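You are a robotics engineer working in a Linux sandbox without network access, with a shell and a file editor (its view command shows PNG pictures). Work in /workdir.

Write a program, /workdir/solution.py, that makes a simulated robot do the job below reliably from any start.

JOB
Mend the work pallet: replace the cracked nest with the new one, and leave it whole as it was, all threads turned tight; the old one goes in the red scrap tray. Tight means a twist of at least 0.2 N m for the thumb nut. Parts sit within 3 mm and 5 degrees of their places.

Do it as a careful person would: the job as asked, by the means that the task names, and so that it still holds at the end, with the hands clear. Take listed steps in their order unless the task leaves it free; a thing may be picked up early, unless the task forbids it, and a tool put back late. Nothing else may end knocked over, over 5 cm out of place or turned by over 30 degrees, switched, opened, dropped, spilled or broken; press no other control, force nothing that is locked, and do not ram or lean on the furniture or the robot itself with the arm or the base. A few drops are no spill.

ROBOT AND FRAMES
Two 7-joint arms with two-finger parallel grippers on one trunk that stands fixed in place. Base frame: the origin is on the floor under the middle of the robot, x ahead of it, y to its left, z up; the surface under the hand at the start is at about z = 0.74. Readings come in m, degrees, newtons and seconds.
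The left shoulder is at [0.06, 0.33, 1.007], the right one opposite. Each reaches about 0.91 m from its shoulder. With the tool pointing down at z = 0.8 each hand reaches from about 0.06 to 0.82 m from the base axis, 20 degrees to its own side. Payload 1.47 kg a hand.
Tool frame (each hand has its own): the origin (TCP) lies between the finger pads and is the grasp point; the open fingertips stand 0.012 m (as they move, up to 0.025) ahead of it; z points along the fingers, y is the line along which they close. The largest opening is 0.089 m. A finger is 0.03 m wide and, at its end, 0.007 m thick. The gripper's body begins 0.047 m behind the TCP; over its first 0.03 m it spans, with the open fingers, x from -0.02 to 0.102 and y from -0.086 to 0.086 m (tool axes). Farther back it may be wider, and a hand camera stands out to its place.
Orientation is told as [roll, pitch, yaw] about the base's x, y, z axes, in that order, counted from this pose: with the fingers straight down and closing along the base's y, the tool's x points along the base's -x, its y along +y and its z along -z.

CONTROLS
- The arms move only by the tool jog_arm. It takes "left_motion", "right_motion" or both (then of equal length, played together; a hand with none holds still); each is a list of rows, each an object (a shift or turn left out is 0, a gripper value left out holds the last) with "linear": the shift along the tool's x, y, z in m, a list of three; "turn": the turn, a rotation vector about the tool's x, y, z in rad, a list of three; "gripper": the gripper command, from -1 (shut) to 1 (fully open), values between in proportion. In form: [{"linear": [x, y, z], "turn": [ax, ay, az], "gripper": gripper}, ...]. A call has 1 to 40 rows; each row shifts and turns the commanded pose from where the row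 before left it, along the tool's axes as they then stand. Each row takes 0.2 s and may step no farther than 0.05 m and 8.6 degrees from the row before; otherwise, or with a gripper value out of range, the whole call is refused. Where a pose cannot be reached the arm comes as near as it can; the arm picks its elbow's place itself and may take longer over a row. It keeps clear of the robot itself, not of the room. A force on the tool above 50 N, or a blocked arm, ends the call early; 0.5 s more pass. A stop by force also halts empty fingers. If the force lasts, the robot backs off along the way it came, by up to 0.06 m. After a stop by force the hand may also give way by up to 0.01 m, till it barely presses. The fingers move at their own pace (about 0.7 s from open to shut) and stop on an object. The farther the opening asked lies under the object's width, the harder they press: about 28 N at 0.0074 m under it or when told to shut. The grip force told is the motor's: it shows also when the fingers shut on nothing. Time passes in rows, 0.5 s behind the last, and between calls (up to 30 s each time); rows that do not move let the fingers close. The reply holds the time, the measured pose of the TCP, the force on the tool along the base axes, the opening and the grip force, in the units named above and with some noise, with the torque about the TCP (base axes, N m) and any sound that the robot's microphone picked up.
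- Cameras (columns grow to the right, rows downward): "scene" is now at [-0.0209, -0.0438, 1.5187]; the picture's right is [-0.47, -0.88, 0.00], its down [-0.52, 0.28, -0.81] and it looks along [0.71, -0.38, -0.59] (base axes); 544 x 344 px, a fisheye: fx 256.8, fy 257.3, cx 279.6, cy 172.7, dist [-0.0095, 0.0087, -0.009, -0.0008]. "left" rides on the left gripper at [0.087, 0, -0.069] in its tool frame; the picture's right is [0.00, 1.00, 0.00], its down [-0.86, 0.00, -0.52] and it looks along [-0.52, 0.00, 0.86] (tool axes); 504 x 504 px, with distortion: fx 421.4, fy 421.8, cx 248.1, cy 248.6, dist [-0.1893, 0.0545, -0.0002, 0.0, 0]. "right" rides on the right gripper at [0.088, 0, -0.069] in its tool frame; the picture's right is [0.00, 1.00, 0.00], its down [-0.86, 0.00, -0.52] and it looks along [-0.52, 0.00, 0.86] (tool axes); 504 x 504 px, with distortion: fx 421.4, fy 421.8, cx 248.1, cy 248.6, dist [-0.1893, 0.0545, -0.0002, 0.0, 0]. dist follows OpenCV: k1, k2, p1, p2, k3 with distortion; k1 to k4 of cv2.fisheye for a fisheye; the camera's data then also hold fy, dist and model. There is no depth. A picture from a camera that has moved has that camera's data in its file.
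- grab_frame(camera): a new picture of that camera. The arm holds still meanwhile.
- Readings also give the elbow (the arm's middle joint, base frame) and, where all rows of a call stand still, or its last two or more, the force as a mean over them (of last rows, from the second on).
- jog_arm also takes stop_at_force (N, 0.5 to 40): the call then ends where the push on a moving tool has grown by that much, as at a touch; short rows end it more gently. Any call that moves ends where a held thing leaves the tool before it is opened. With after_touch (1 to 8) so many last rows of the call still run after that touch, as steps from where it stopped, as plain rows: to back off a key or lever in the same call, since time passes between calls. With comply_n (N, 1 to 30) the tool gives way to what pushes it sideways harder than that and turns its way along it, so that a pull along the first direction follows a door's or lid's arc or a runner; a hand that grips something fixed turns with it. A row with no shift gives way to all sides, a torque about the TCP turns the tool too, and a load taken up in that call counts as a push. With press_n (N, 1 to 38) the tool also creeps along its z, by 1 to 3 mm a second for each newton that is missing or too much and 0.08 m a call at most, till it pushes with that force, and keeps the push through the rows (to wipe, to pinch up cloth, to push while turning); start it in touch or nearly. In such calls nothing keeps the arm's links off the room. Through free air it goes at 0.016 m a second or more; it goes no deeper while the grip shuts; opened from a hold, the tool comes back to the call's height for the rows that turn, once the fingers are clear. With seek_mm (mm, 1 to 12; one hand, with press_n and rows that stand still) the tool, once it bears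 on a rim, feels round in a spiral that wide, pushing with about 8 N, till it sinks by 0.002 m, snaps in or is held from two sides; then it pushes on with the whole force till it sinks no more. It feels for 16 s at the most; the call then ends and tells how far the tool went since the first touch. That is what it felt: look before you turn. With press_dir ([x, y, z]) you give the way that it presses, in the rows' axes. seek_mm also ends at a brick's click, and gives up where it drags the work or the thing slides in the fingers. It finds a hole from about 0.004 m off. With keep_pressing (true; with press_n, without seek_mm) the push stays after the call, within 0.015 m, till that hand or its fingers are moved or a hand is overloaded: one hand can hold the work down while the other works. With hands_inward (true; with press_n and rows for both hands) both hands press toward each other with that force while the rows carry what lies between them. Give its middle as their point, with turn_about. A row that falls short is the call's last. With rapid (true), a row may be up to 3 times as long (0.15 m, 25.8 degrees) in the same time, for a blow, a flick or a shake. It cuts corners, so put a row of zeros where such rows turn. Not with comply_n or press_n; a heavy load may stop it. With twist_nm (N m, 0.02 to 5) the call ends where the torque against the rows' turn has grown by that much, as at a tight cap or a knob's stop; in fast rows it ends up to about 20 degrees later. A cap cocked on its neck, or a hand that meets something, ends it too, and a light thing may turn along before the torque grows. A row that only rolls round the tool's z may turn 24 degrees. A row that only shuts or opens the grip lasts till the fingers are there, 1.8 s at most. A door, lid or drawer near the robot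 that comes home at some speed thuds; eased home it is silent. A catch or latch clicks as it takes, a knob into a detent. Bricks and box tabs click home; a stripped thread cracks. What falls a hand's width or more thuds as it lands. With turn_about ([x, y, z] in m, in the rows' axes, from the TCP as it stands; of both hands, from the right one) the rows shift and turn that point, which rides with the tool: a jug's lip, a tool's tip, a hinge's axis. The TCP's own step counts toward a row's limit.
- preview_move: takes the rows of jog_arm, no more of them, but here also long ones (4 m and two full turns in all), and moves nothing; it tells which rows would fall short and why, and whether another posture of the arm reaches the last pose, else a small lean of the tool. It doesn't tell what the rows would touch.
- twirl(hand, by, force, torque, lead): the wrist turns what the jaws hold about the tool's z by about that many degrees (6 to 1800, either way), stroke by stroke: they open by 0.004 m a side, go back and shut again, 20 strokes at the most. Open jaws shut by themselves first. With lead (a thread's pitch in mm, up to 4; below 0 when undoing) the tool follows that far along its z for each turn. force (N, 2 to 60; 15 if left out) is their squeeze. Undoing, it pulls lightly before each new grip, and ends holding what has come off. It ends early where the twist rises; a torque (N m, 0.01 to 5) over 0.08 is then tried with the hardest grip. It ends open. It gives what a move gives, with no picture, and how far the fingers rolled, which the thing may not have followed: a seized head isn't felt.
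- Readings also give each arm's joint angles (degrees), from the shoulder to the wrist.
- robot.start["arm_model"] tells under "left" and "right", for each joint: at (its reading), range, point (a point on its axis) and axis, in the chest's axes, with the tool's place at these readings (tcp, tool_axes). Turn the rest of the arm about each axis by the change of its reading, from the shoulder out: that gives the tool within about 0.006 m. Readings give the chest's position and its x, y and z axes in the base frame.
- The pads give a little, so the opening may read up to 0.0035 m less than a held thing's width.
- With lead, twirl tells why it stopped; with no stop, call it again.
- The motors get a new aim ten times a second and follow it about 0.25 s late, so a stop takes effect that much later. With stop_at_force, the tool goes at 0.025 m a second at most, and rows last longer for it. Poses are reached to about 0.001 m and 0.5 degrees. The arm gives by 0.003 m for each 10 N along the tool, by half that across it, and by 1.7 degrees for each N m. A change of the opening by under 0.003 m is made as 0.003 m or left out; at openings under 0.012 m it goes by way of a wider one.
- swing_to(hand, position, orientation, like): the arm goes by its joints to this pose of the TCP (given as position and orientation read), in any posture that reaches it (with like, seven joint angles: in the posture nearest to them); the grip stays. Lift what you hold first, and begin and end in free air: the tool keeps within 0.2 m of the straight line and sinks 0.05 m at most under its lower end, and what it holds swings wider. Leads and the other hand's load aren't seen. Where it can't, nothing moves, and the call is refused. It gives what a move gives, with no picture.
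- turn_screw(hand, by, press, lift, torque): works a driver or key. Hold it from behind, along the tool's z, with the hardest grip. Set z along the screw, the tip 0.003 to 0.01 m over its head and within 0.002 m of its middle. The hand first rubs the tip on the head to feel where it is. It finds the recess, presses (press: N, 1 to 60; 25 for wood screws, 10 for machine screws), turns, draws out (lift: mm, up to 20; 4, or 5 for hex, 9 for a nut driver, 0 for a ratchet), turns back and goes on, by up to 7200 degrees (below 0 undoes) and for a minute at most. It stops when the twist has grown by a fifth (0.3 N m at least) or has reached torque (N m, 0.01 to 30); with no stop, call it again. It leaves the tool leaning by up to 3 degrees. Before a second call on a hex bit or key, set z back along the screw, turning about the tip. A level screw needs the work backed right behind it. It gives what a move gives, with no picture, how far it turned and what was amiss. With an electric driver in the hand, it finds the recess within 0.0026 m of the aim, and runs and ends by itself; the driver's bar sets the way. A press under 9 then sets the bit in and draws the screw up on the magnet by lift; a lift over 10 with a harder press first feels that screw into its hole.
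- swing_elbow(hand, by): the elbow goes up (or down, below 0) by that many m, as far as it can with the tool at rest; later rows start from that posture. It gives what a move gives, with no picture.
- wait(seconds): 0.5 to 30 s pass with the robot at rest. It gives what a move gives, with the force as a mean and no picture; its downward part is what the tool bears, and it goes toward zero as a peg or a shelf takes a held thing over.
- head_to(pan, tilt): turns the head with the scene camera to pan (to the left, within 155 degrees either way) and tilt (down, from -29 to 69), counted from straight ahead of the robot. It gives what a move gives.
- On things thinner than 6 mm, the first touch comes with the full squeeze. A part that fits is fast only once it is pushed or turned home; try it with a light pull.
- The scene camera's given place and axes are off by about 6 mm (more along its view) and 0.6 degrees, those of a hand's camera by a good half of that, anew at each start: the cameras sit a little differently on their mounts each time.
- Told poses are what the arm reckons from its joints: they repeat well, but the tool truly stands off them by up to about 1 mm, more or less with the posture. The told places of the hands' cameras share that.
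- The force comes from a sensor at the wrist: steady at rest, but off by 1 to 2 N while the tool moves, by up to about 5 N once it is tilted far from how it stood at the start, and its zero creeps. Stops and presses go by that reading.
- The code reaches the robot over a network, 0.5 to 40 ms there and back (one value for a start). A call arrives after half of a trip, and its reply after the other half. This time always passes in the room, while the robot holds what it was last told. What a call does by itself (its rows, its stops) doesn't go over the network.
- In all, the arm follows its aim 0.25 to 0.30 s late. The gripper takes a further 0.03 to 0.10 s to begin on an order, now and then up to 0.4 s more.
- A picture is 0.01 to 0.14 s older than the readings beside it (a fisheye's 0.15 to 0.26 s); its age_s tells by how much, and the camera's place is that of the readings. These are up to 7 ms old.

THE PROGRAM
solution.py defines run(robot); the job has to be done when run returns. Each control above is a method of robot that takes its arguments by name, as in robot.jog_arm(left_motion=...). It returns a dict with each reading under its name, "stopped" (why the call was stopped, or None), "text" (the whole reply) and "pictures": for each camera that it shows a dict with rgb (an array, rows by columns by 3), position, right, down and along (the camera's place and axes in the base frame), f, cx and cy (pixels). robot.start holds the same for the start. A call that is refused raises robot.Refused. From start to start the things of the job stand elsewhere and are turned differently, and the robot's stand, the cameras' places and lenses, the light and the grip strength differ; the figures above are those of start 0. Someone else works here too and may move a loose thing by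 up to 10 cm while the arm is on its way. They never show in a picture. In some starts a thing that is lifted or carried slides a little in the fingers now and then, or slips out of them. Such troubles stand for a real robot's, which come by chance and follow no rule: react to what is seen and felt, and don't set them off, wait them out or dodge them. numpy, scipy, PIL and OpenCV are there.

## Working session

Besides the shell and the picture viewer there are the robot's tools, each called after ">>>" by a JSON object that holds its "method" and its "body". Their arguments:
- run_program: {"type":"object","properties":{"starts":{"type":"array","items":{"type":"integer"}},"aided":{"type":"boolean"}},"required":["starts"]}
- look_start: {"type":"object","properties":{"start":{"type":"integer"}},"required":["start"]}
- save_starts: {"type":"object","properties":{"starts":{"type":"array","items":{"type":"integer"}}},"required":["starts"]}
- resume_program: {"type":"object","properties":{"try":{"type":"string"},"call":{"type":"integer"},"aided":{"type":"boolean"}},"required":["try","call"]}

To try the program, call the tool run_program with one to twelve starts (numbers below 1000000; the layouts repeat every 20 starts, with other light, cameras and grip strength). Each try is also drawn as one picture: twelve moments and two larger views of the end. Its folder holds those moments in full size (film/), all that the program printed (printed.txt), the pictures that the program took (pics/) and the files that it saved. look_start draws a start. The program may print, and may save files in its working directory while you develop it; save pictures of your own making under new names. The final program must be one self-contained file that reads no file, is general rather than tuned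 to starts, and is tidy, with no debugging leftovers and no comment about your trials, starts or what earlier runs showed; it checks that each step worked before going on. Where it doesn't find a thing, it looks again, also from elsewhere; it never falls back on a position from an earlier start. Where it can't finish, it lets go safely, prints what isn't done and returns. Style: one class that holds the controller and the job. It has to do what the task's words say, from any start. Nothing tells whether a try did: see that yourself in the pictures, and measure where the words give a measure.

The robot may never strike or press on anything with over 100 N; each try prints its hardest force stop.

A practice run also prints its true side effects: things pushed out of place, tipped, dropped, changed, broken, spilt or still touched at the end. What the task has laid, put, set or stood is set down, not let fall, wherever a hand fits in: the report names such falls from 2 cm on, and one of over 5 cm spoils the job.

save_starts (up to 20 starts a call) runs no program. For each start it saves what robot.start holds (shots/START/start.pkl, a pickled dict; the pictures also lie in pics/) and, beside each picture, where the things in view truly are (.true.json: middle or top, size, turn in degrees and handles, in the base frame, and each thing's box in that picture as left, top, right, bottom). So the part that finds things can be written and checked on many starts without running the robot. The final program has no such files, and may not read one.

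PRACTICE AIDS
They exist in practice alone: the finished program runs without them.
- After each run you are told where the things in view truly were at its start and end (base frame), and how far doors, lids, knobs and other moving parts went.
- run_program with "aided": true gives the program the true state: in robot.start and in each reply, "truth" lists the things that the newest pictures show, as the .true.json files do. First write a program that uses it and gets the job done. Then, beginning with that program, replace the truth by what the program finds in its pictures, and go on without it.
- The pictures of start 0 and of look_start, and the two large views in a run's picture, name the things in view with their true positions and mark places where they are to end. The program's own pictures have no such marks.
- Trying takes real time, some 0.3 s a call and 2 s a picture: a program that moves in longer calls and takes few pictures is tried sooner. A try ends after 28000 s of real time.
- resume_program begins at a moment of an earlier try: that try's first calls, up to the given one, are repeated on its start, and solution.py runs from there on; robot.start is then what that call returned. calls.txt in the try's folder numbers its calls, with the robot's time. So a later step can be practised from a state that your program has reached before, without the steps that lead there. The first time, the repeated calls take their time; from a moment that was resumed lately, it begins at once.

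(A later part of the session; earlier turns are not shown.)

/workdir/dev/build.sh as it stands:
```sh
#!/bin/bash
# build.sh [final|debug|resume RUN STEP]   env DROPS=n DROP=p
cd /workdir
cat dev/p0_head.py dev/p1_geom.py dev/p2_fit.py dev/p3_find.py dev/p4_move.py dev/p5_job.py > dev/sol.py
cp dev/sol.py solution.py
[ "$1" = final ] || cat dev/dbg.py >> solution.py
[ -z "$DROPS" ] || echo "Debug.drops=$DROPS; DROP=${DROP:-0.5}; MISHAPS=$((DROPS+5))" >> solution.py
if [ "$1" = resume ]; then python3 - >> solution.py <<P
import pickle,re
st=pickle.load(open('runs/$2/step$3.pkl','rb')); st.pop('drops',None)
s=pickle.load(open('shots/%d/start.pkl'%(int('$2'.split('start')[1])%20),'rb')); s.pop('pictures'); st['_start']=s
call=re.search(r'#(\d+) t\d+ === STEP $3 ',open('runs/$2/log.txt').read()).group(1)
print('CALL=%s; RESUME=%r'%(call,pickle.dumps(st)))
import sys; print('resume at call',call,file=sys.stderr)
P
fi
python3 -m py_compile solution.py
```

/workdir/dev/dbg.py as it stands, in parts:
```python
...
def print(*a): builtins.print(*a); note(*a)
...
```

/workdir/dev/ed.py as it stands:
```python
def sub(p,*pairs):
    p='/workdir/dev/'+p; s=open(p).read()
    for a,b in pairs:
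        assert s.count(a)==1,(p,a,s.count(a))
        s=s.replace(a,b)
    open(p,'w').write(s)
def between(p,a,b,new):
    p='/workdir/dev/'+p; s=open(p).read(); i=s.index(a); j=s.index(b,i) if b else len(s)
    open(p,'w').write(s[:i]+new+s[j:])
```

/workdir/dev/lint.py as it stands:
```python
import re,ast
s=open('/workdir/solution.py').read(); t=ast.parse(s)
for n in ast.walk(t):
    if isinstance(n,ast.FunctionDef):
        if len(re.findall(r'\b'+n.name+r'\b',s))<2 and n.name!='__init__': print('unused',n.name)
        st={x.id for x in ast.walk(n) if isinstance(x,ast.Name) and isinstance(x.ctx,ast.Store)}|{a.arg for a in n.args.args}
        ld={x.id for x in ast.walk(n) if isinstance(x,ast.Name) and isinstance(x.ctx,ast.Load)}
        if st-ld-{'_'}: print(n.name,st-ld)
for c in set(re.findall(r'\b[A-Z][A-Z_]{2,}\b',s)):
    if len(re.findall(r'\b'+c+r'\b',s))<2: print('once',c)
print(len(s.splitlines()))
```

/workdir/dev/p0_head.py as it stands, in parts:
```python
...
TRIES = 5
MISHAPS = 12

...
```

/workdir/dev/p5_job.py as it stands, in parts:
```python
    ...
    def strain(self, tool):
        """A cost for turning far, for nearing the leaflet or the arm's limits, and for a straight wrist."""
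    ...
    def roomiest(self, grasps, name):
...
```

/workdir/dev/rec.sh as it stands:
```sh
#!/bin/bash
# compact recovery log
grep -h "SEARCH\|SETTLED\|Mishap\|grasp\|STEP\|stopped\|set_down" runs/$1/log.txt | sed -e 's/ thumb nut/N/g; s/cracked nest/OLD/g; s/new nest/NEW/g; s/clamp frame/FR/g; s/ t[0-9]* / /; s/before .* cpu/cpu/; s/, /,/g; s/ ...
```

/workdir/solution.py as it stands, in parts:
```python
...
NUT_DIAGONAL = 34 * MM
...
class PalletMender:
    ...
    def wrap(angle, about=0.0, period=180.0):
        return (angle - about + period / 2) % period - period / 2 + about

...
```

>>> {"method": "run_program", "body": {"starts": [72,74,77,78,79,81,82,83,84,87,88,91], "aided": true}}

```text
start 72: the program ran to its end; ended at 873 s after 503 calls; force stops 0; side effects: none; picture: runs/031_start72/film.png
truly, at the start (base frame, m): number four pallet middle [0.463, 0.13, 0.763], turned -76.0 degrees; new nest middle [0.44, -0.02, 0.755], turned -58.0 degrees; clamp frame middle [0.463, 0.13, 0.77], turned -76.0 degrees; thumb nut middle [0.45, 0.183, 0.787], turned -76.0 degrees; thumb nut middle [0.475, 0.078, 0.787], turned -76.0 degrees; cracked nest middle [0.463, 0.13, 0.775], turned -76.0 degrees; red scrap tray top [0.499, -0.173, 0.744], turned 85.0 degrees; red scrap tray middle [0.499, -0.173, 0.755], turned 85.0 degrees; pallet leaflet middle [0.771, -0.018, 0.873], turned -97.0 degrees
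truly, at the end (base frame, m): number four pallet middle [0.46, 0.134, 0.763], turned -79.0 degrees; new nest middle [0.46, 0.134, 0.775], turned -79.0 degrees; clamp frame middle [0.46, 0.134, 0.77], turned -79.0 degrees; thumb nut middle [0.45, 0.187, 0.787], turned -149.0 degrees; thumb nut middle [0.47, 0.081, 0.787], turned 153.0 degrees; cracked nest middle [0.501, -0.174, 0.759], turned -76.0 degrees; red scrap tray top [0.499, -0.173, 0.744], turned 85.0 degrees
Mishap: the first thumb nut was dropped (hem).
Mishap: the first thumb nut slipped out of the fingers.
The first thumb nut is tight at 0.32 N m.
The second thumb nut is tight at 0.31 N m.
The pallet is mended.

start 74: the program ran to its end; ended at 840 s after 497 calls; force stops 0; side effects: none; picture: runs/031_start74/film.png
truly, at the start (base frame, m): number four pallet middle [0.358, -0.014, 0.763], turned -68.0 degrees; new nest middle [0.403, 0.157, 0.755], turned 101.0 degrees; clamp frame middle [0.358, -0.014, 0.77], turned -68.0 degrees; thumb nut middle [0.337, 0.036, 0.787], turned -68.0 degrees; thumb nut middle [0.378, -0.064, 0.787], turned -68.0 degrees; cracked nest middle [0.358, -0.014, 0.775], turned -68.0 degrees; red scrap tray top [0.46, -0.28, 0.744], turned -90.0 degrees; red scrap tray middle [0.46, -0.28, 0.755], turned -90.0 degrees; pallet leaflet middle [0.711, -0.057, 0.873], turned -82.0 degrees
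truly, at the end (base frame, m): number four pallet middle [0.368, 0.002, 0.763], turned -71.0 degrees; new nest middle [0.368, 0.002, 0.775], turned 109.0 degrees; clamp frame middle [0.367, 0.003, 0.77], turned -71.0 degrees; thumb nut middle [0.35, 0.053, 0.787], turned -167.0 degrees; thumb nut middle [0.386, -0.049, 0.787], turned -100.0 degrees; cracked nest middle [0.463, -0.279, 0.759], turned -67.0 degrees; red scrap tray top [0.46, -0.28, 0.744], turned -90.0 degrees; red scrap tray middle [0.46, -0.28, 0.755], turned -90.0 degrees
Mishap: the first thumb nut was dropped.
The first thumb nut is tight at 0.31 N m.
The second thumb nut is tight at 0.30 N m.
The pallet is mended.

start 77: the program ran to its end; ended at 1022 s after 588 calls; force stops 0; side effects: none; picture: runs/031_start77/film.png
truly, at the start (base frame, m): number four pallet middle [0.392, -0.003, 0.763], turned -84.0 degrees; new nest middle [0.457, 0.15, 0.755], turned 62.0 degrees; clamp frame middle [0.392, -0.003, 0.77], turned -84.0 degrees; thumb nut middle [0.386, 0.05, 0.787], turned -84.0 degrees; thumb nut middle [0.397, -0.057, 0.787], turned -84.0 degrees; cracked nest middle [0.392, -0.003, 0.775], turned -84.0 degrees; red scrap tray top [0.46, -0.23, 0.744], turned -90.0 degrees; pallet leaflet middle [0.694, 0.047, 0.873], turned -85.0 degrees; red scrap tray middle [0.46, -0.23, 0.755], turned -90.0 degrees
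truly, at the end (base frame, m): number four pallet middle [0.403, -0.007, 0.763], turned -89.0 degrees; new nest middle [0.403, -0.007, 0.775], turned 91.0 degrees; clamp frame middle [0.403, -0.008, 0.77], turned -89.0 degrees; thumb nut middle [0.402, 0.047, 0.787], turned -178.0 degrees; thumb nut middle [0.403, -0.061, 0.787], turned -62.0 degrees; cracked nest middle [0.463, -0.229, 0.759], turned -84.0 degrees; red scrap tray top [0.46, -0.23, 0.744], turned -90.0 degrees
Mishap: the first thumb nut was dropped.
Mishap: the first thumb nut was dropped.
Mishap: the second thumb nut was dropped (feel).
Mishap: the clamp frame was dropped (feel).
The first thumb nut is tight at 0.30 N m.
Mishap: the second thumb nut was dropped.
The second thumb nut is tight at 0.28 N m.
The pallet is mended.

start 78: the program ran to its end; ended at 1059 s after 609 calls; force stops 0; side effects: none; picture: runs/031_start78/film.png
truly, at the start (base frame, m): number four pallet middle [0.429, 0.196, 0.763], turned -109.0 degrees; new nest middle [0.553, 0.351, 0.755], turned 86.0 degrees; clamp frame middle [0.429, 0.196, 0.77], turned -109.0 degrees; thumb nut middle [0.447, 0.247, 0.787], turned -109.0 degrees; thumb nut middle [0.411, 0.145, 0.787], turned -109.0 degrees; cracked nest middle [0.429, 0.196, 0.775], turned -109.0 degrees; red scrap tray top [0.525, -0.006, 0.744], turned -86.0 degrees; red scrap tray middle [0.525, -0.006, 0.755], turned -86.0 degrees; pallet leaflet middle [0.77, 0.09, 0.873], turned -78.0 degrees
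truly, at the end (base frame, m): number four pallet middle [0.447, 0.191, 0.763], turned -104.0 degrees; new nest middle [0.447, 0.191, 0.775], turned 76.0 degrees; clamp frame middle [0.448, 0.191, 0.77], turned -104.0 degrees; thumb nut middle [0.46, 0.243, 0.787], turned -101.0 degrees; thumb nut middle [0.434, 0.138, 0.787], turned -20.0 degrees; cracked nest middle [0.526, -0.007, 0.759], turned -108.0 degrees; red scrap tray top [0.525, -0.006, 0.744], turned -86.0 degrees
Mishap: the second thumb nut was dropped (feel).
Mishap: the clamp frame was dropped.
Mishap: the new nest was dropped (feel).
Mishap: the first thumb nut was dropped.
Mishap: the first thumb nut was dropped (hem).
Mishap: the left hand did not get to [0.306 0.101 0.779].
The first thumb nut is tight at 0.34 N m.
The second thumb nut is tight at 0.31 N m.
The pallet is mended.

start 79: the program ran to its end; ended at 902 s after 514 calls; force stops 0; side effects: none; picture: runs/031_start79/film.png
truly, at the start (base frame, m): number four pallet middle [0.34, 0.043, 0.763], turned -127.0 degrees; new nest middle [0.482, 0.188, 0.755], turned -108.0 degrees; clamp frame middle [0.34, 0.043, 0.77], turned -127.0 degrees; thumb nut middle [0.373, 0.086, 0.787], turned -127.0 degrees; thumb nut middle [0.308, 0.0, 0.787], turned -127.0 degrees; cracked nest middle [0.34, 0.043, 0.775], turned -127.0 degrees; red scrap tray top [0.46, -0.18, 0.744], turned -90.0 degrees; pallet leaflet middle [0.645, 0.093, 0.873], turned -92.0 degrees; red scrap tray middle [0.46, -0.18, 0.755], turned -90.0 degrees
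truly, at the end (base frame, m): number four pallet middle [0.352, 0.039, 0.763], turned -131.0 degrees; new nest middle [0.352, 0.039, 0.775], turned -131.0 degrees; clamp frame middle [0.352, 0.038, 0.77], turned -131.0 degrees; thumb nut middle [0.387, 0.08, 0.787], turned 45.0 degrees; thumb nut middle [0.317, -0.002, 0.787], turned -138.0 degrees; cracked nest middle [0.463, -0.181, 0.759], turned -126.0 degrees; red scrap tray top [0.46, -0.18, 0.744], turned -90.0 degrees
Mishap: the second thumb nut was dropped (hem).
Mishap: the left hand did not get to [ 0.33  -0.122  0.796].
Mishap: the second thumb nut was dropped.
The first thumb nut is tight at 0.31 N m.
The second thumb nut is tight at 0.30 N m.
The pallet is mended.

start 81: the program ran to its end; ended at 881 s after 509 calls; force stops 0; side effects: none; picture: runs/031_start81/film.png
truly, at the start (base frame, m): number four pallet middle [0.407, -0.056, 0.763], turned -101.0 degrees; new nest middle [0.334, 0.229, 0.755], turned 27.0 degrees; clamp frame middle [0.407, -0.056, 0.77], turned -101.0 degrees; thumb nut middle [0.417, -0.003, 0.787], turned -101.0 degrees; thumb nut middle [0.397, -0.109, 0.787], turned -101.0 degrees; cracked nest middle [0.407, -0.056, 0.775], turned -101.0 degrees; red scrap tray top [0.51, -0.23, 0.744], turned -90.0 degrees; red scrap tray middle [0.51, -0.23, 0.755], turned -90.0 degrees; pallet leaflet middle [0.656, 0.091, 0.873], turned -110.0 degrees
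truly, at the end (base frame, m): number four pallet middle [0.412, -0.042, 0.763], turned -93.0 degrees; new nest middle [0.412, -0.042, 0.775], turned -93.0 degrees; clamp frame middle [0.412, -0.041, 0.77], turned -93.0 degrees; thumb nut middle [0.415, 0.012, 0.787], turned 53.0 degrees; thumb nut middle [0.409, -0.096, 0.787], turned 49.0 degrees; cracked nest middle [0.512, -0.229, 0.759], turned -100.0 degrees; red scrap tray top [0.51, -0.23, 0.744], turned -90.0 degrees
Mishap: the first thumb nut was dropped (feel).
Mishap: the first thumb nut slipped out of the fingers.
The first thumb nut is tight at 0.32 N m.
The second thumb nut is tight at 0.32 N m.
The pallet is mended.

start 82: the program ran to its end; ended at 1409 s after 835 calls; force stops 0; side effects: none; picture: runs/031_start82/film.png
truly, at the start (base frame, m): number four pallet middle [0.455, 0.112, 0.763], turned -99.0 degrees; new nest middle [0.317, 0.356, 0.755], turned -54.0 degrees; clamp frame middle [0.455, 0.112, 0.77], turned -99.0 degrees; thumb nut middle [0.463, 0.166, 0.787], turned -99.0 degrees; thumb nut middle [0.446, 0.059, 0.787], turned -99.0 degrees; cracked nest middle [0.455, 0.112, 0.775], turned -99.0 degrees; red scrap tray top [0.46, -0.18, 0.744], turned -90.0 degrees; red scrap tray middle [0.46, -0.18, 0.755], turned -90.0 degrees; pallet leaflet middle [0.685, -0.058, 0.873], turned -80.0 degrees
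truly, at the end (base frame, m): number four pallet middle [0.465, 0.108, 0.763], turned -98.0 degrees; new nest middle [0.465, 0.108, 0.775], turned -98.0 degrees; clamp frame middle [0.464, 0.108, 0.77], turned -98.0 degrees; thumb nut middle [0.473, 0.161, 0.787], turned -13.0 degrees; thumb nut middle [0.457, 0.054, 0.787], turned -164.0 degrees; cracked nest middle [0.462, -0.179, 0.759], turned -128.0 degrees; red scrap tray top [0.46, -0.18, 0.744], turned -90.0 degrees
Mishap: the first thumb nut was dropped.
Mishap: the second thumb nut was dropped (hem).
Mishap: the second thumb nut was dropped (feel).
Mishap: the second thumb nut was dropped (hem).
Mishap: the second thumb nut was dropped (feel).
Mishap: the second thumb nut slipped out of the fingers.
Mishap: the second thumb nut slipped out of the fingers.
Mishap: the second thumb nut slipped out of the fingers.
Mishap: the first thumb nut slipped out of the fingers.
The first thumb nut is tight at 0.31 N m.
The second thumb nut is tight at 0.31 N m.
The pallet is mended.

start 83: the program ran to its end; ended at 788 s after 453 calls; force stops 0; side effects: none; picture: runs/031_start83/film.png
truly, at the start (base frame, m): number four pallet middle [0.526, -0.07, 0.763], turned -74.0 degrees; new nest middle [0.377, -0.06, 0.755], turned -54.0 degrees; clamp frame middle [0.526, -0.07, 0.77], turned -74.0 degrees; thumb nut middle [0.511, -0.018, 0.787], turned -74.0 degrees; thumb nut middle [0.541, -0.122, 0.787], turned -74.0 degrees; cracked nest middle [0.526, -0.07, 0.775], turned -74.0 degrees; red scrap tray top [0.51, -0.28, 0.744], turned -90.0 degrees; red scrap tray middle [0.51, -0.28, 0.755], turned -90.0 degrees; pallet leaflet middle [0.77, -0.058, 0.873], turned -108.0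 degrees
truly, at the end (base frame, m): number four pallet middle [0.528, -0.067, 0.763], turned -75.0 degrees; new nest middle [0.528, -0.067, 0.775], turned -75.0 degrees; clamp frame middle [0.529, -0.068, 0.77], turned -74.0 degrees; thumb nut middle [0.514, -0.015, 0.787], turned -61.0 degrees; thumb nut middle [0.542, -0.119, 0.787], turned -65.0 degrees; cracked nest middle [0.511, -0.28, 0.759], turned -74.0 degrees; red scrap tray top [0.51, -0.28, 0.744], turned -90.0 degrees
The first thumb nut is tight at 0.31 N m.
The second thumb nut is tight at 0.31 N m.
The pallet is mended.

start 84: the program ran to its end; ended at 1081 s after 622 calls; force stops 0; side effects: none; picture: runs/031_start84/film.png
truly, at the start (base frame, m): number four pallet middle [0.442, 0.118, 0.763], turned -136.0 degrees; new nest middle [0.435, 0.286, 0.755], turned -72.0 degrees; clamp frame middle [0.442, 0.118, 0.77], turned -136.0 degrees; thumb nut middle [0.481, 0.155, 0.787], turned -136.0 degrees; thumb nut middle [0.403, 0.08, 0.787], turned -136.0 degrees; cracked nest middle [0.442, 0.118, 0.775], turned -136.0 degrees; red scrap tray top [0.506, -0.058, 0.744], turned 179.0 degrees; red scrap tray middle [0.506, -0.058, 0.755], turned 179.0 degrees; pallet leaflet middle [0.698, 0.163, 0.873], turned -90.0 degrees
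truly, at the end (base frame, m): number four pallet middle [0.452, 0.112, 0.763], turned -144.0 degrees; new nest middle [0.453, 0.113, 0.775], turned -144.0 degrees; clamp frame middle [0.453, 0.112, 0.77], turned -144.0 degrees; thumb nut middle [0.496, 0.144, 0.787], turned 65.0 degrees; thumb nut middle [0.409, 0.08, 0.787], turned 60.0 degrees; cracked nest middle [0.508, -0.058, 0.759], turned -135.0 degrees; red scrap tray top [0.506, -0.058, 0.744], turned 179.0 degrees
Mishap: the first thumb nut was dropped (hem).
Mishap: the first thumb nut was dropped (feel).
Mishap: the first thumb nut was dropped.
Mishap: the clamp frame was dropped.
The first thumb nut is tight at 0.31 N m.
Mishap: the second thumb nut was dropped.
The second thumb nut is tight at 0.30 N m.
The pallet is mended.

start 87: the program ran to its end; ended at 1187 s after 679 calls; force stops 0; side effects: none; picture: runs/031_start87/film.png
truly, at the start (base frame, m): number four pallet middle [0.365, -0.091, 0.763], turned -84.0 degrees; new nest middle [0.463, 0.08, 0.755], turned 160.0 degrees; clamp frame middle [0.365, -0.091, 0.77], turned -84.0 degrees; thumb nut middle [0.359, -0.037, 0.787], turned -84.0 degrees; thumb nut middle [0.371, -0.145, 0.787], turned -84.0 degrees; cracked nest middle [0.365, -0.091, 0.775], turned -84.0 degrees; red scrap tray top [0.46, -0.28, 0.744], turned -90.0 degrees; red scrap tray middle [0.46, -0.28, 0.755], turned -90.0 degrees; pallet leaflet middle [0.677, -0.023, 0.873], turned -101.0 degrees
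truly, at the end (base frame, m): number four pallet middle [0.37, -0.079, 0.763], turned -85.0 degrees; new nest middle [0.37, -0.079, 0.775], turned 95.0 degrees; clamp frame middle [0.371, -0.079, 0.77], turned -85.0 degrees; thumb nut middle [0.366, -0.025, 0.787], turned 44.0 degrees; thumb nut middle [0.375, -0.133, 0.787], turned -12.0 degrees; cracked nest middle [0.46, -0.279, 0.759], turned -83.0 degrees; red scrap tray top [0.46, -0.28, 0.744], turned -90.0 degrees; red scrap tray middle [0.46, -0.28, 0.755], turned -90.0 degrees
Mishap: the first thumb nut was dropped (hem).
Mishap: the first thumb nut was dropped.
Mishap: the first thumb nut was dropped (feel).
Mishap: the first thumb nut was dropped (hem).
Mishap: the first thumb nut was dropped.
Mishap: the left hand did not get to [ 0.294 -0.216  0.837].
Mishap: the left hand did not get to [ 0.29  -0.214  0.837].
The first thumb nut is tight at 0.28 N m.
The second thumb nut is tight at 0.34 N m.
The pallet is mended.

start 88: the program ran to its end; ended at 915 s after 543 calls; force stops 0; side effects: none; picture: runs/031_start88/film.png
truly, at the start (base frame, m): number four pallet middle [0.33, 0.121, 0.763], turned -100.0 degrees; new nest middle [0.442, 0.105, 0.755], turned -100.0 degrees; clamp frame middle [0.33, 0.121, 0.77], turned -100.0 degrees; thumb nut middle [0.339, 0.174, 0.787], turned -100.0 degrees; thumb nut middle [0.321, 0.068, 0.787], turned -100.0 degrees; cracked nest middle [0.33, 0.121, 0.775], turned -100.0 degrees; red scrap tray top [0.421, -0.089, 0.744], turned -180.0 degrees; red scrap tray middle [0.421, -0.089, 0.755], turned -180.0 degrees; pallet leaflet middle [0.687, 0.147, 0.873], turned -95.0 degrees
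truly, at the end (base frame, m): number four pallet middle [0.323, 0.116, 0.763], turned -102.0 degrees; new nest middle [0.323, 0.117, 0.775], turned -102.0 degrees; clamp frame middle [0.323, 0.117, 0.77], turned -102.0 degrees; thumb nut middle [0.335, 0.169, 0.787], turned -95.0 degrees; thumb nut middle [0.312, 0.064, 0.787], turned 160.0 degrees; cracked nest middle [0.423, -0.088, 0.759], turned -130.0 degrees; red scrap tray top [0.421, -0.089, 0.744], turned -180.0 degrees
Mishap: the first thumb nut was dropped.
Mishap: the clamp frame was dropped.
The first thumb nut is tight at 0.30 N m.
Mishap: the second thumb nut was dropped.
The second thumb nut is tight at 0.30 N m.
The pallet is mended.

start 91: the program ran to its end; ended at 808 s after 438 calls; force stops 0; side effects: none; picture: runs/031_start91/film.png
truly, at the start (base frame, m): number four pallet middle [0.372, -0.024, 0.763], turned -120.0 degrees; new nest middle [0.544, 0.173, 0.755], turned 145.0 degrees; clamp frame middle [0.372, -0.024, 0.77], turned -120.0 degrees; thumb nut middle [0.399, 0.023, 0.787], turned -120.0 degrees; thumb nut middle [0.345, -0.071, 0.787], turned -120.0 degrees; cracked nest middle [0.372, -0.024, 0.775], turned -120.0 degrees; red scrap tray top [0.393, -0.208, 0.744], turned 100.0 degrees; red scrap tray middle [0.393, -0.208, 0.755], turned 100.0 degrees; pallet leaflet middle [0.721, -0.147, 0.873], turned -74.0 degrees
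truly, at the end (base frame, m): number four pallet middle [0.381, -0.032, 0.763], turned -117.0 degrees; new nest middle [0.382, -0.032, 0.775], turned -117.0 degrees; clamp frame middle [0.382, -0.032, 0.77], turned -117.0 degrees; thumb nut middle [0.406, 0.016, 0.787], turned -95.0 degrees; thumb nut middle [0.357, -0.08, 0.787], turned -134.0 degrees; cracked nest middle [0.389, -0.186, 0.759], turned -150.0 degrees; red scrap tray top [0.393, -0.208, 0.744], turned 100.0 degrees
Mishap: the second thumb nut was dropped.
Mishap: the cracked nest was dropped.
The first thumb nut is tight at 0.31 N m.
The second thumb nut is tight at 0.31 N m.
The pallet is mended.
```

```bash
cd /workdir; grep -h "out of reach" runs/031_*/log.txt | sed 's/.*can.: //' | cut -c1-150; grep -A8 "DROP cracked" runs/031_start91/log.txt | grep -v "spot pallet" | cut -c1-220; dev/rec.sh 031_start82 150 | grep -v "SEARCH" | uniq | tail -42 | head -34 | sed 's/False  \[[^]]*\]//'; grep "MOVED" runs/031*/log.txt | python3 -c "
import sys,re
for l in sys.stdin:
    v=[float(x) for x in re.search(r'\[(.*?)\]',l).group(1).split()]
    if max(map(abs,v[:2]))>6 or 'number' not in l: print(l.strip()[5:130])"
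```

```text
"row 16 (row 16: the arm would meet the robot's body; short by 0.008 m and 3.0 degrees)"}
"row 4 (row 4: the arm would meet the robot's body; short by 0.002 m and 4.0 degrees)"}
'row 26 (row 26: the arm would meet the other arm; short by 0.011 m and 6.0 degrees)'}
'row 1 (row 1: the arm would meet the other arm; short by 0.008 m and 5.0 degrees)'}
'row 1 (row 1: the arm would meet the other arm; short by 0.032 m and 0.0 degrees)'}
'row 1 (row 1: the arm would meet the other arm; short by 0.028 m and 0.0 degrees)'}
'row 7 (row 7: the arm would meet the other arm; short by 0.005 m and 8.0 degrees)'}
'row 1 (row 1: the arm would meet the other arm; short by 0.005 m and 8.0 degrees)'}
'row 1 (row 1: the arm would meet the other arm; short by 0.004 m and 7.0 degrees)'}
'row 7 (row 7: the arm would meet the other arm; short by 0.005 m and 8.0 degrees)'}
'row 1 (row 1: the arm would meet the other arm; short by 0.005 m and 8.0 degrees)'}
'row 1 (row 1: the arm would meet the other arm; short by 0.004 m and 7.0 degrees)'}
'row 7 (row 7: the arm would meet the other arm; short by 0.005 m and 8.0 degrees)'}
'row 1 (row 1: the arm would meet the other arm; short by 0.005 m and 8.0 degrees)'}
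#196 t382 DROP cracked nest 12 15
Mishap: the cracked nest was dropped.
#207 t404 spot scrap tray True [0.76, 0.75, 0.76, 0.76, 0.75] [395.4, -207.4, 739.5][0.0, 0.0, 100.0] [([0.393, -0.208], 0.74, 100.0, 0)]
#213 t410 SEARCH 'cracked nest' [209, 211, 213] [0.395, -0.2078, 0.7645] before [] cpu 0.8
#213 t410 SETTLED cracked nest True  [0.8, 0.83, 0.82, 0.83, 0.8, 0.83, 0.8, 0.83, 0.8, 0.83, 0.8, 0.83, 0.62, 0.64] [389.0, -185.0, 759.0] lean 0 [([0.389, -0.186], 0.744, -150.0, 0)]
#213 t410 === STEP 5 put_on ('new nest',) cpu 7.8
#213 t410   grasp [50.  0.  0.] 0.056 crowd 0 strain 8 [-0.0, 0.0, 32.7][180.0, 0.0, 90.0]
#216 t416 spot new nest True [0.3, 0.98, 0.98, 0.98, 0.99] [543.9, 173.0, 739.5][0.0, 0.0, 144.9] [([0.544, 0.173], 0.74, 145.0, 0)]
#370   grasp [168. -10.   2.] 0.028 crowd 27 strain 33 [2.2,-0,6.2][7.8,-4.5,119.7]
#373   grasp [167. -20.   2.] 0.028 crowd 57 strain 33 [3.2,0,7][16.6,-9.4,118.6]
  #378 jog_arm stopped in row 5 (left hand): the held thing left the tool
Mishap: the secondN slipped out of the fingers.
#392 SETTLED secondN  [393,161,755] lean 179 [([0.392,0.163],0.74,-156,180),([0.45
#392   grasp [-2.  0. -1.] 0.028 crowd 25 strain 25 [-5.4,-0,3.5][-0.6,1.1,-30]
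#395   grasp [-2.  0. -1.] 0.028 crowd 25 strain 14 [-5.4,-0,3.5][-0.6,1.1,-30]
  #401 jog_arm stopped in row 8 (left hand): the held thing left the tool
Mishap: the secondN slipped out of the fingers.
#423 SETTLED secondN  [376,268,755] lean 90 [([0.375,0.27],0.736,5,90),([0.457,0.268
#423   grasp [ 95. -20.   0.] 0.028 crowd 21 strain 17 [-16.9,0,25.1][180,70.2,180]
#426   grasp [ 95. -20.   0.] 0.028 crowd 21 strain 14 [-16.9,-0,25.1][180,70.2,180]
  #432 jog_arm stopped in row 10 (left hand): the held thing left the tool
Mishap: the secondN slipped out of the fingers.
#454 SETTLED secondN  [389,237,755] lean 90 [([0.389,0.238],0.736,-76,90),([0.457,0
#454   grasp [194. -20.   0.] 0.028 crowd 4 strain 41 [-11.9,0,25.2][180,70,180]
#457   grasp [194. -20.   0.] 0.028 crowd 4 strain 34 [-11.9,0,25.2][180,70,180]
#467   set_down True [202.  58.  -0.] [42.4,33.5,35.3,128.9,-81.2,79.2,158.3]
#478 SETTLED secondN True  [0.88,0.9,0.83,0.89,0.83,0.89,0.85,0.9,0.85,0.89,0.48,0.52] [343,-5,754] lean 1 [([0.343,-0.003],0.74,-53,0),([0.457,0.268]
#478 === STEP 3 take_off ('FR',) cpu 42.7
#491   set_down True [82. -0.  0.] [31.3,1.9,22.7,155.6,-2,22.8,-42.7]
#494 === STEP 4 scrap ('OLD',) cpu 43.2
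#510   set_down True [52.  0. -0.] [39.9,48.1,16.7,78.8,-15,55.1,-68.2]
#515 === STEP 5 put_on ('NEW',) cpu 44.6
#531 === STEP 6 put_on ('FR',) cpu 45.4
#547 === STEP 7 screw_on ('firstN',) cpu 45.9
  #556 jog_arm stopped in row 8 (left hand): the held thing left the tool
Mishap: the firstN slipped out of the fingers.
#576 SETTLED firstN  [500,189,754] lean 179 [([0.311,-0.075],0.74,-51,0),([0.5,0.19
#576   grasp [87.  0.  1.] 0.028 crowd 27 strain 7 [8.7,0,3.5][0.5,0.8,30]
#579   grasp [87.  0.  1.] 0.028 crowd 27 strain 3 [8.7,0,3.5][0.5,0.8,30]
#588   set_down True [82. 58.  0.] [-11,30.7,-5.9,123.9,56.6,73.1,-156.9]
#599 SETTLED firstN  [459,269,754] lean 65 [([0.311,-0.075],0.74,-51,0),([0.458,0.
#599   grasp [ 85. -10.   0.] 0.028 crowd 0 strain 11 [-14.8,-0,29.3][180,55.2,180]
031_start78/log.txt:  #530 MOVED number four pallet [ 9. -3.  7.] 11 ['press_n']
```

```bash
cd /workdir; sed -i 's/^MISHAPS = 12/MISHAPS = 16/' dev/p0_head.py; dev/build.sh final; python3 dev/lint.py; awk 'length>112{print FILENAME": "FNR": "length}' solution.py; diff dev/final_026.py solution.py
```

```text
once TCP
once INTER_LINEAR
once BORDER_REPLICATE
once BORDER_CONSTANT
1613
62a63
> NUT_DIAGONAL = 34 * MM
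71a73
> CLASH_COST = 500
73c75
< MISHAPS = 12
---
> MISHAPS = 16
92a95
>         self.tried = []             # the grasps tried since a part was last lifted
733a737,739
>                 for other in sorted({TRAY, NEW_NEST} & set(self.loose) - {name}):
>                     if np.linalg.norm(self.middle(other) - centre) < 0.15:
>                         self.spot(self.look(self.middle(other), 0.26), other)
941a948,950
>         if self.held:       # leave room for the load to slide down to the fingertips
>             top = self.apply(self.in_hand, self.shapes[self.held]["points"])[:, 2].min()
>             gaps[..., -1] -= max(0.0, self.tip(self.width) - PAD_DEPTH - top)
979c988
<             start, aside = self.aim[self.hand], np.array([0.34, 0.42 * SIDES[self.hand], 1.05])
---
>             start, aside = self.aim[self.hand], np.array([0.3, 0.52 * SIDES[self.hand], 1.07])
1042c1051
<         """A cost for how near the open hand comes to the table and to the parts."""
---
>         """A cost for how near the open hand comes to the table and the parts, and for a blocked view."""
1049c1058,1060
<         return (10 * np.clip(4 - gaps, 0, 20) + 500 * (gaps <= 0)).sum()
---
>         unseen = self.hidden((tool @ self.mount[self.hand])[:3, 3],
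>                              self.apply(tool, [UP * (self.tip(width) - PAD_DEPTH)]), self.others(name))
>         return (10 * np.clip(4 - gaps, 0, 20) + CLASH_COST * ((gaps <= 0) | unseen)).sum()
1073a1085,1103
>     def rough_grasps(self, name):
>         """The ways to take a nut from straight above, whichever of its sides the pads then meet."""
>         axis = self.heading(self.loose[name][:, 2])
>         for turn, along, depth in itertools.product(range(0, 360, 15), (0, 4, -4, 8, -8), (8, 4)):
>             tool = self.pose(self.middle(name), self.attitude(axis + turn)) \
>                 @ self.pose((along * MM, 0, depth * MM - self.tip(NUT_DIAGONAL)))
>             yield self.strain(tool) + abs(self.wrap(turn, 0, 90)) + 6 * (abs(along) - depth), tool, NUT_DIAGONAL
> 
>     def roomiest(self, grasps, name):
>         best = (np.inf, None, None)
>         for cost, tool, width in sorted(grasps, key=lambda grasp: grasp[0]):
>             if cost < best[0]:
>                 cost += self.crowding(tool, width, name) \
>                     + 250 * sum(self.close(tool, tried, 4 * MM, 15) for tried in self.tried)
>                 best = min(best, (cost, tool, width), key=lambda grasp: grasp[0])
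>         if best[1] is None:
>             raise RuntimeError(f"the {name} lies so that it cannot be gripped")
>         return best[1:]
> 
1080,1087c1110
<         best = (np.inf, None, None)
<         for cost, tool, width in sorted(self.grasps(name), key=lambda grasp: grasp[0]):
<             if cost < best[0]:
<                 best = min(best, (cost + self.crowding(tool, width, name), tool, width),
<                            key=lambda grasp: grasp[0])
<         if best[1] is None:
<             raise RuntimeError(f"the {name} lies so that it cannot be gripped")
<         return best[1:]
---
>         return self.roomiest(self.grasps(name), name)
1092a1116
>             self.tried.append(grasp)
1097c1121
<             planned, (grasp, width) = grasp, self.best_grasp(name)
---
>             planned, (grasp, width) = self.tried.pop(), self.best_grasp(name)
1103a1128
>         self.tried.append(grasp)
1111a1137,1142
>     def lift_clear(self, name, pose):
>         del (self.loose if name in self.loose else self.mounted)[name]
>         self.held, self.in_hand, self.tried = name, np.linalg.inv(self.tool()) @ pose, []
>         if self.feel(self.clear_of_parts(self.aim[self.hand], 0), 12, 0.004):
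>             raise RuntimeError(f"the {self.let_go()} is stuck")
> 
1121,1122d1151
<         del (self.loose if name in self.loose else self.mounted)[name]
<         self.held, self.in_hand = name, np.linalg.inv(view["tool"]) @ pose
1126,1127c1155
<         if self.feel(self.clear_of_parts(self.aim[self.hand], 0), 12, 0.004):
<             raise RuntimeError(f"the {self.let_go()} is stuck")
---
>         self.lift_clear(name, pose)
1296c1324
<         for _ in range(TRIES):
---
>         for attempt in range(TRIES):
1303,1305c1331,1335
<             if self.spin_nut(name, max(THREAD_LENGTH - self.thread_left(name), 0) + 0.7 * PITCH):
<                 continue
<             self.reach_for(name)
---
>             threaded = attempt > 0 or self.thread_left(name) < THREAD_LENGTH - PITCH
>             if threaded:
>                 if self.spin_nut(name, max(THREAD_LENGTH - self.thread_left(name), 0) + 0.7 * PITCH):
>                     continue
>                 self.reach_for(name)
1308c1338
<             self.jog(self.roll(10, 5) + [{"linear": [0.0, 0.0, -1.2 * MM]}] * 2)
---
>             self.jog(self.roll(10 if threaded else 0, 5) + [{"linear": [0.0, 0.0, -1.2 * MM]}] * 2)
1514a1545,1561
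>     def draw_out(self, name):
>         """Carry a nut that is hemmed in to a free place, and leave it there as it lay."""
>         grasp, width = self.roomiest(self.rough_grasps(name), name)
>         down = self.pose(self.free_spot(name) + UP * width / 2 - self.middle(name)) @ grasp
>         self.tried.append(grasp)
>         self.grip(width + SPARE_OPENING)
>         self.travel(self.clear_of_parts(grasp))
>         if self.feel(grasp, 4, 0.005) and not self.close(grasp, self.tool(), 4 * MM, 3):
>             raise RuntimeError(f"the fingers find no room beside the {name}")
>         self.grip(0)
>         if not 0.02 < self.width < width:
>             raise RuntimeError(f"the fingers got no hold of the {name}")
>         self.lift_clear(name, self.loose[name])
>         self.travel(self.clear_of_parts(down, 0.025))
>         self.feel(self.raised(down, -0.012), 3, 0.002)
>         self.release(self.table)
> 
1520,1521c1567,1572
<             self.pick(name)
<             self.park()
---
>             if name in NUTS and (len(self.tried) > 1
>                                  or self.crowding(*self.best_grasp(name), name) > CLASH_COST):
>                 self.draw_out(name)
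>             else:
>                 self.pick(name)
>                 self.park()
```

```bash
cd /workdir; cat > /tmp/e7.py <<'E'
import sys; sys.path.insert(0,'dev')
from ed import *
sub('p5_job.py',
("""            yield self.strain(tool) + abs(self.wrap(turn, 0, 90)) + 6 * (abs(along) - depth), tool, NUT_DIAGONAL
""","""            cost = self.strain(tool) + abs(self.wrap(turn, 0, 90)) + 6 * (abs(along) - depth)
            yield cost, tool, NUT_DIAGONAL
"""),
("""    def roomiest(self, grasps, name):
""","""    def roomiest(self, grasps, name):
        \"\"\"The cheapest of the grasps, once crowding and fruitless attempts are counted in.\"\"\"
"""))
E
python3 /tmp/e7.py; dev/build.sh final; python3 dev/lint.py | tail -1; grep -n "open(\|pickle\|truth\|import " solution.py
```

```text
1615
2:import contextlib
3:import itertools
5:import cv2
6:import numpy as np
7:from scipy import ndimage
8:from scipy.spatial.transform import Rotation
```

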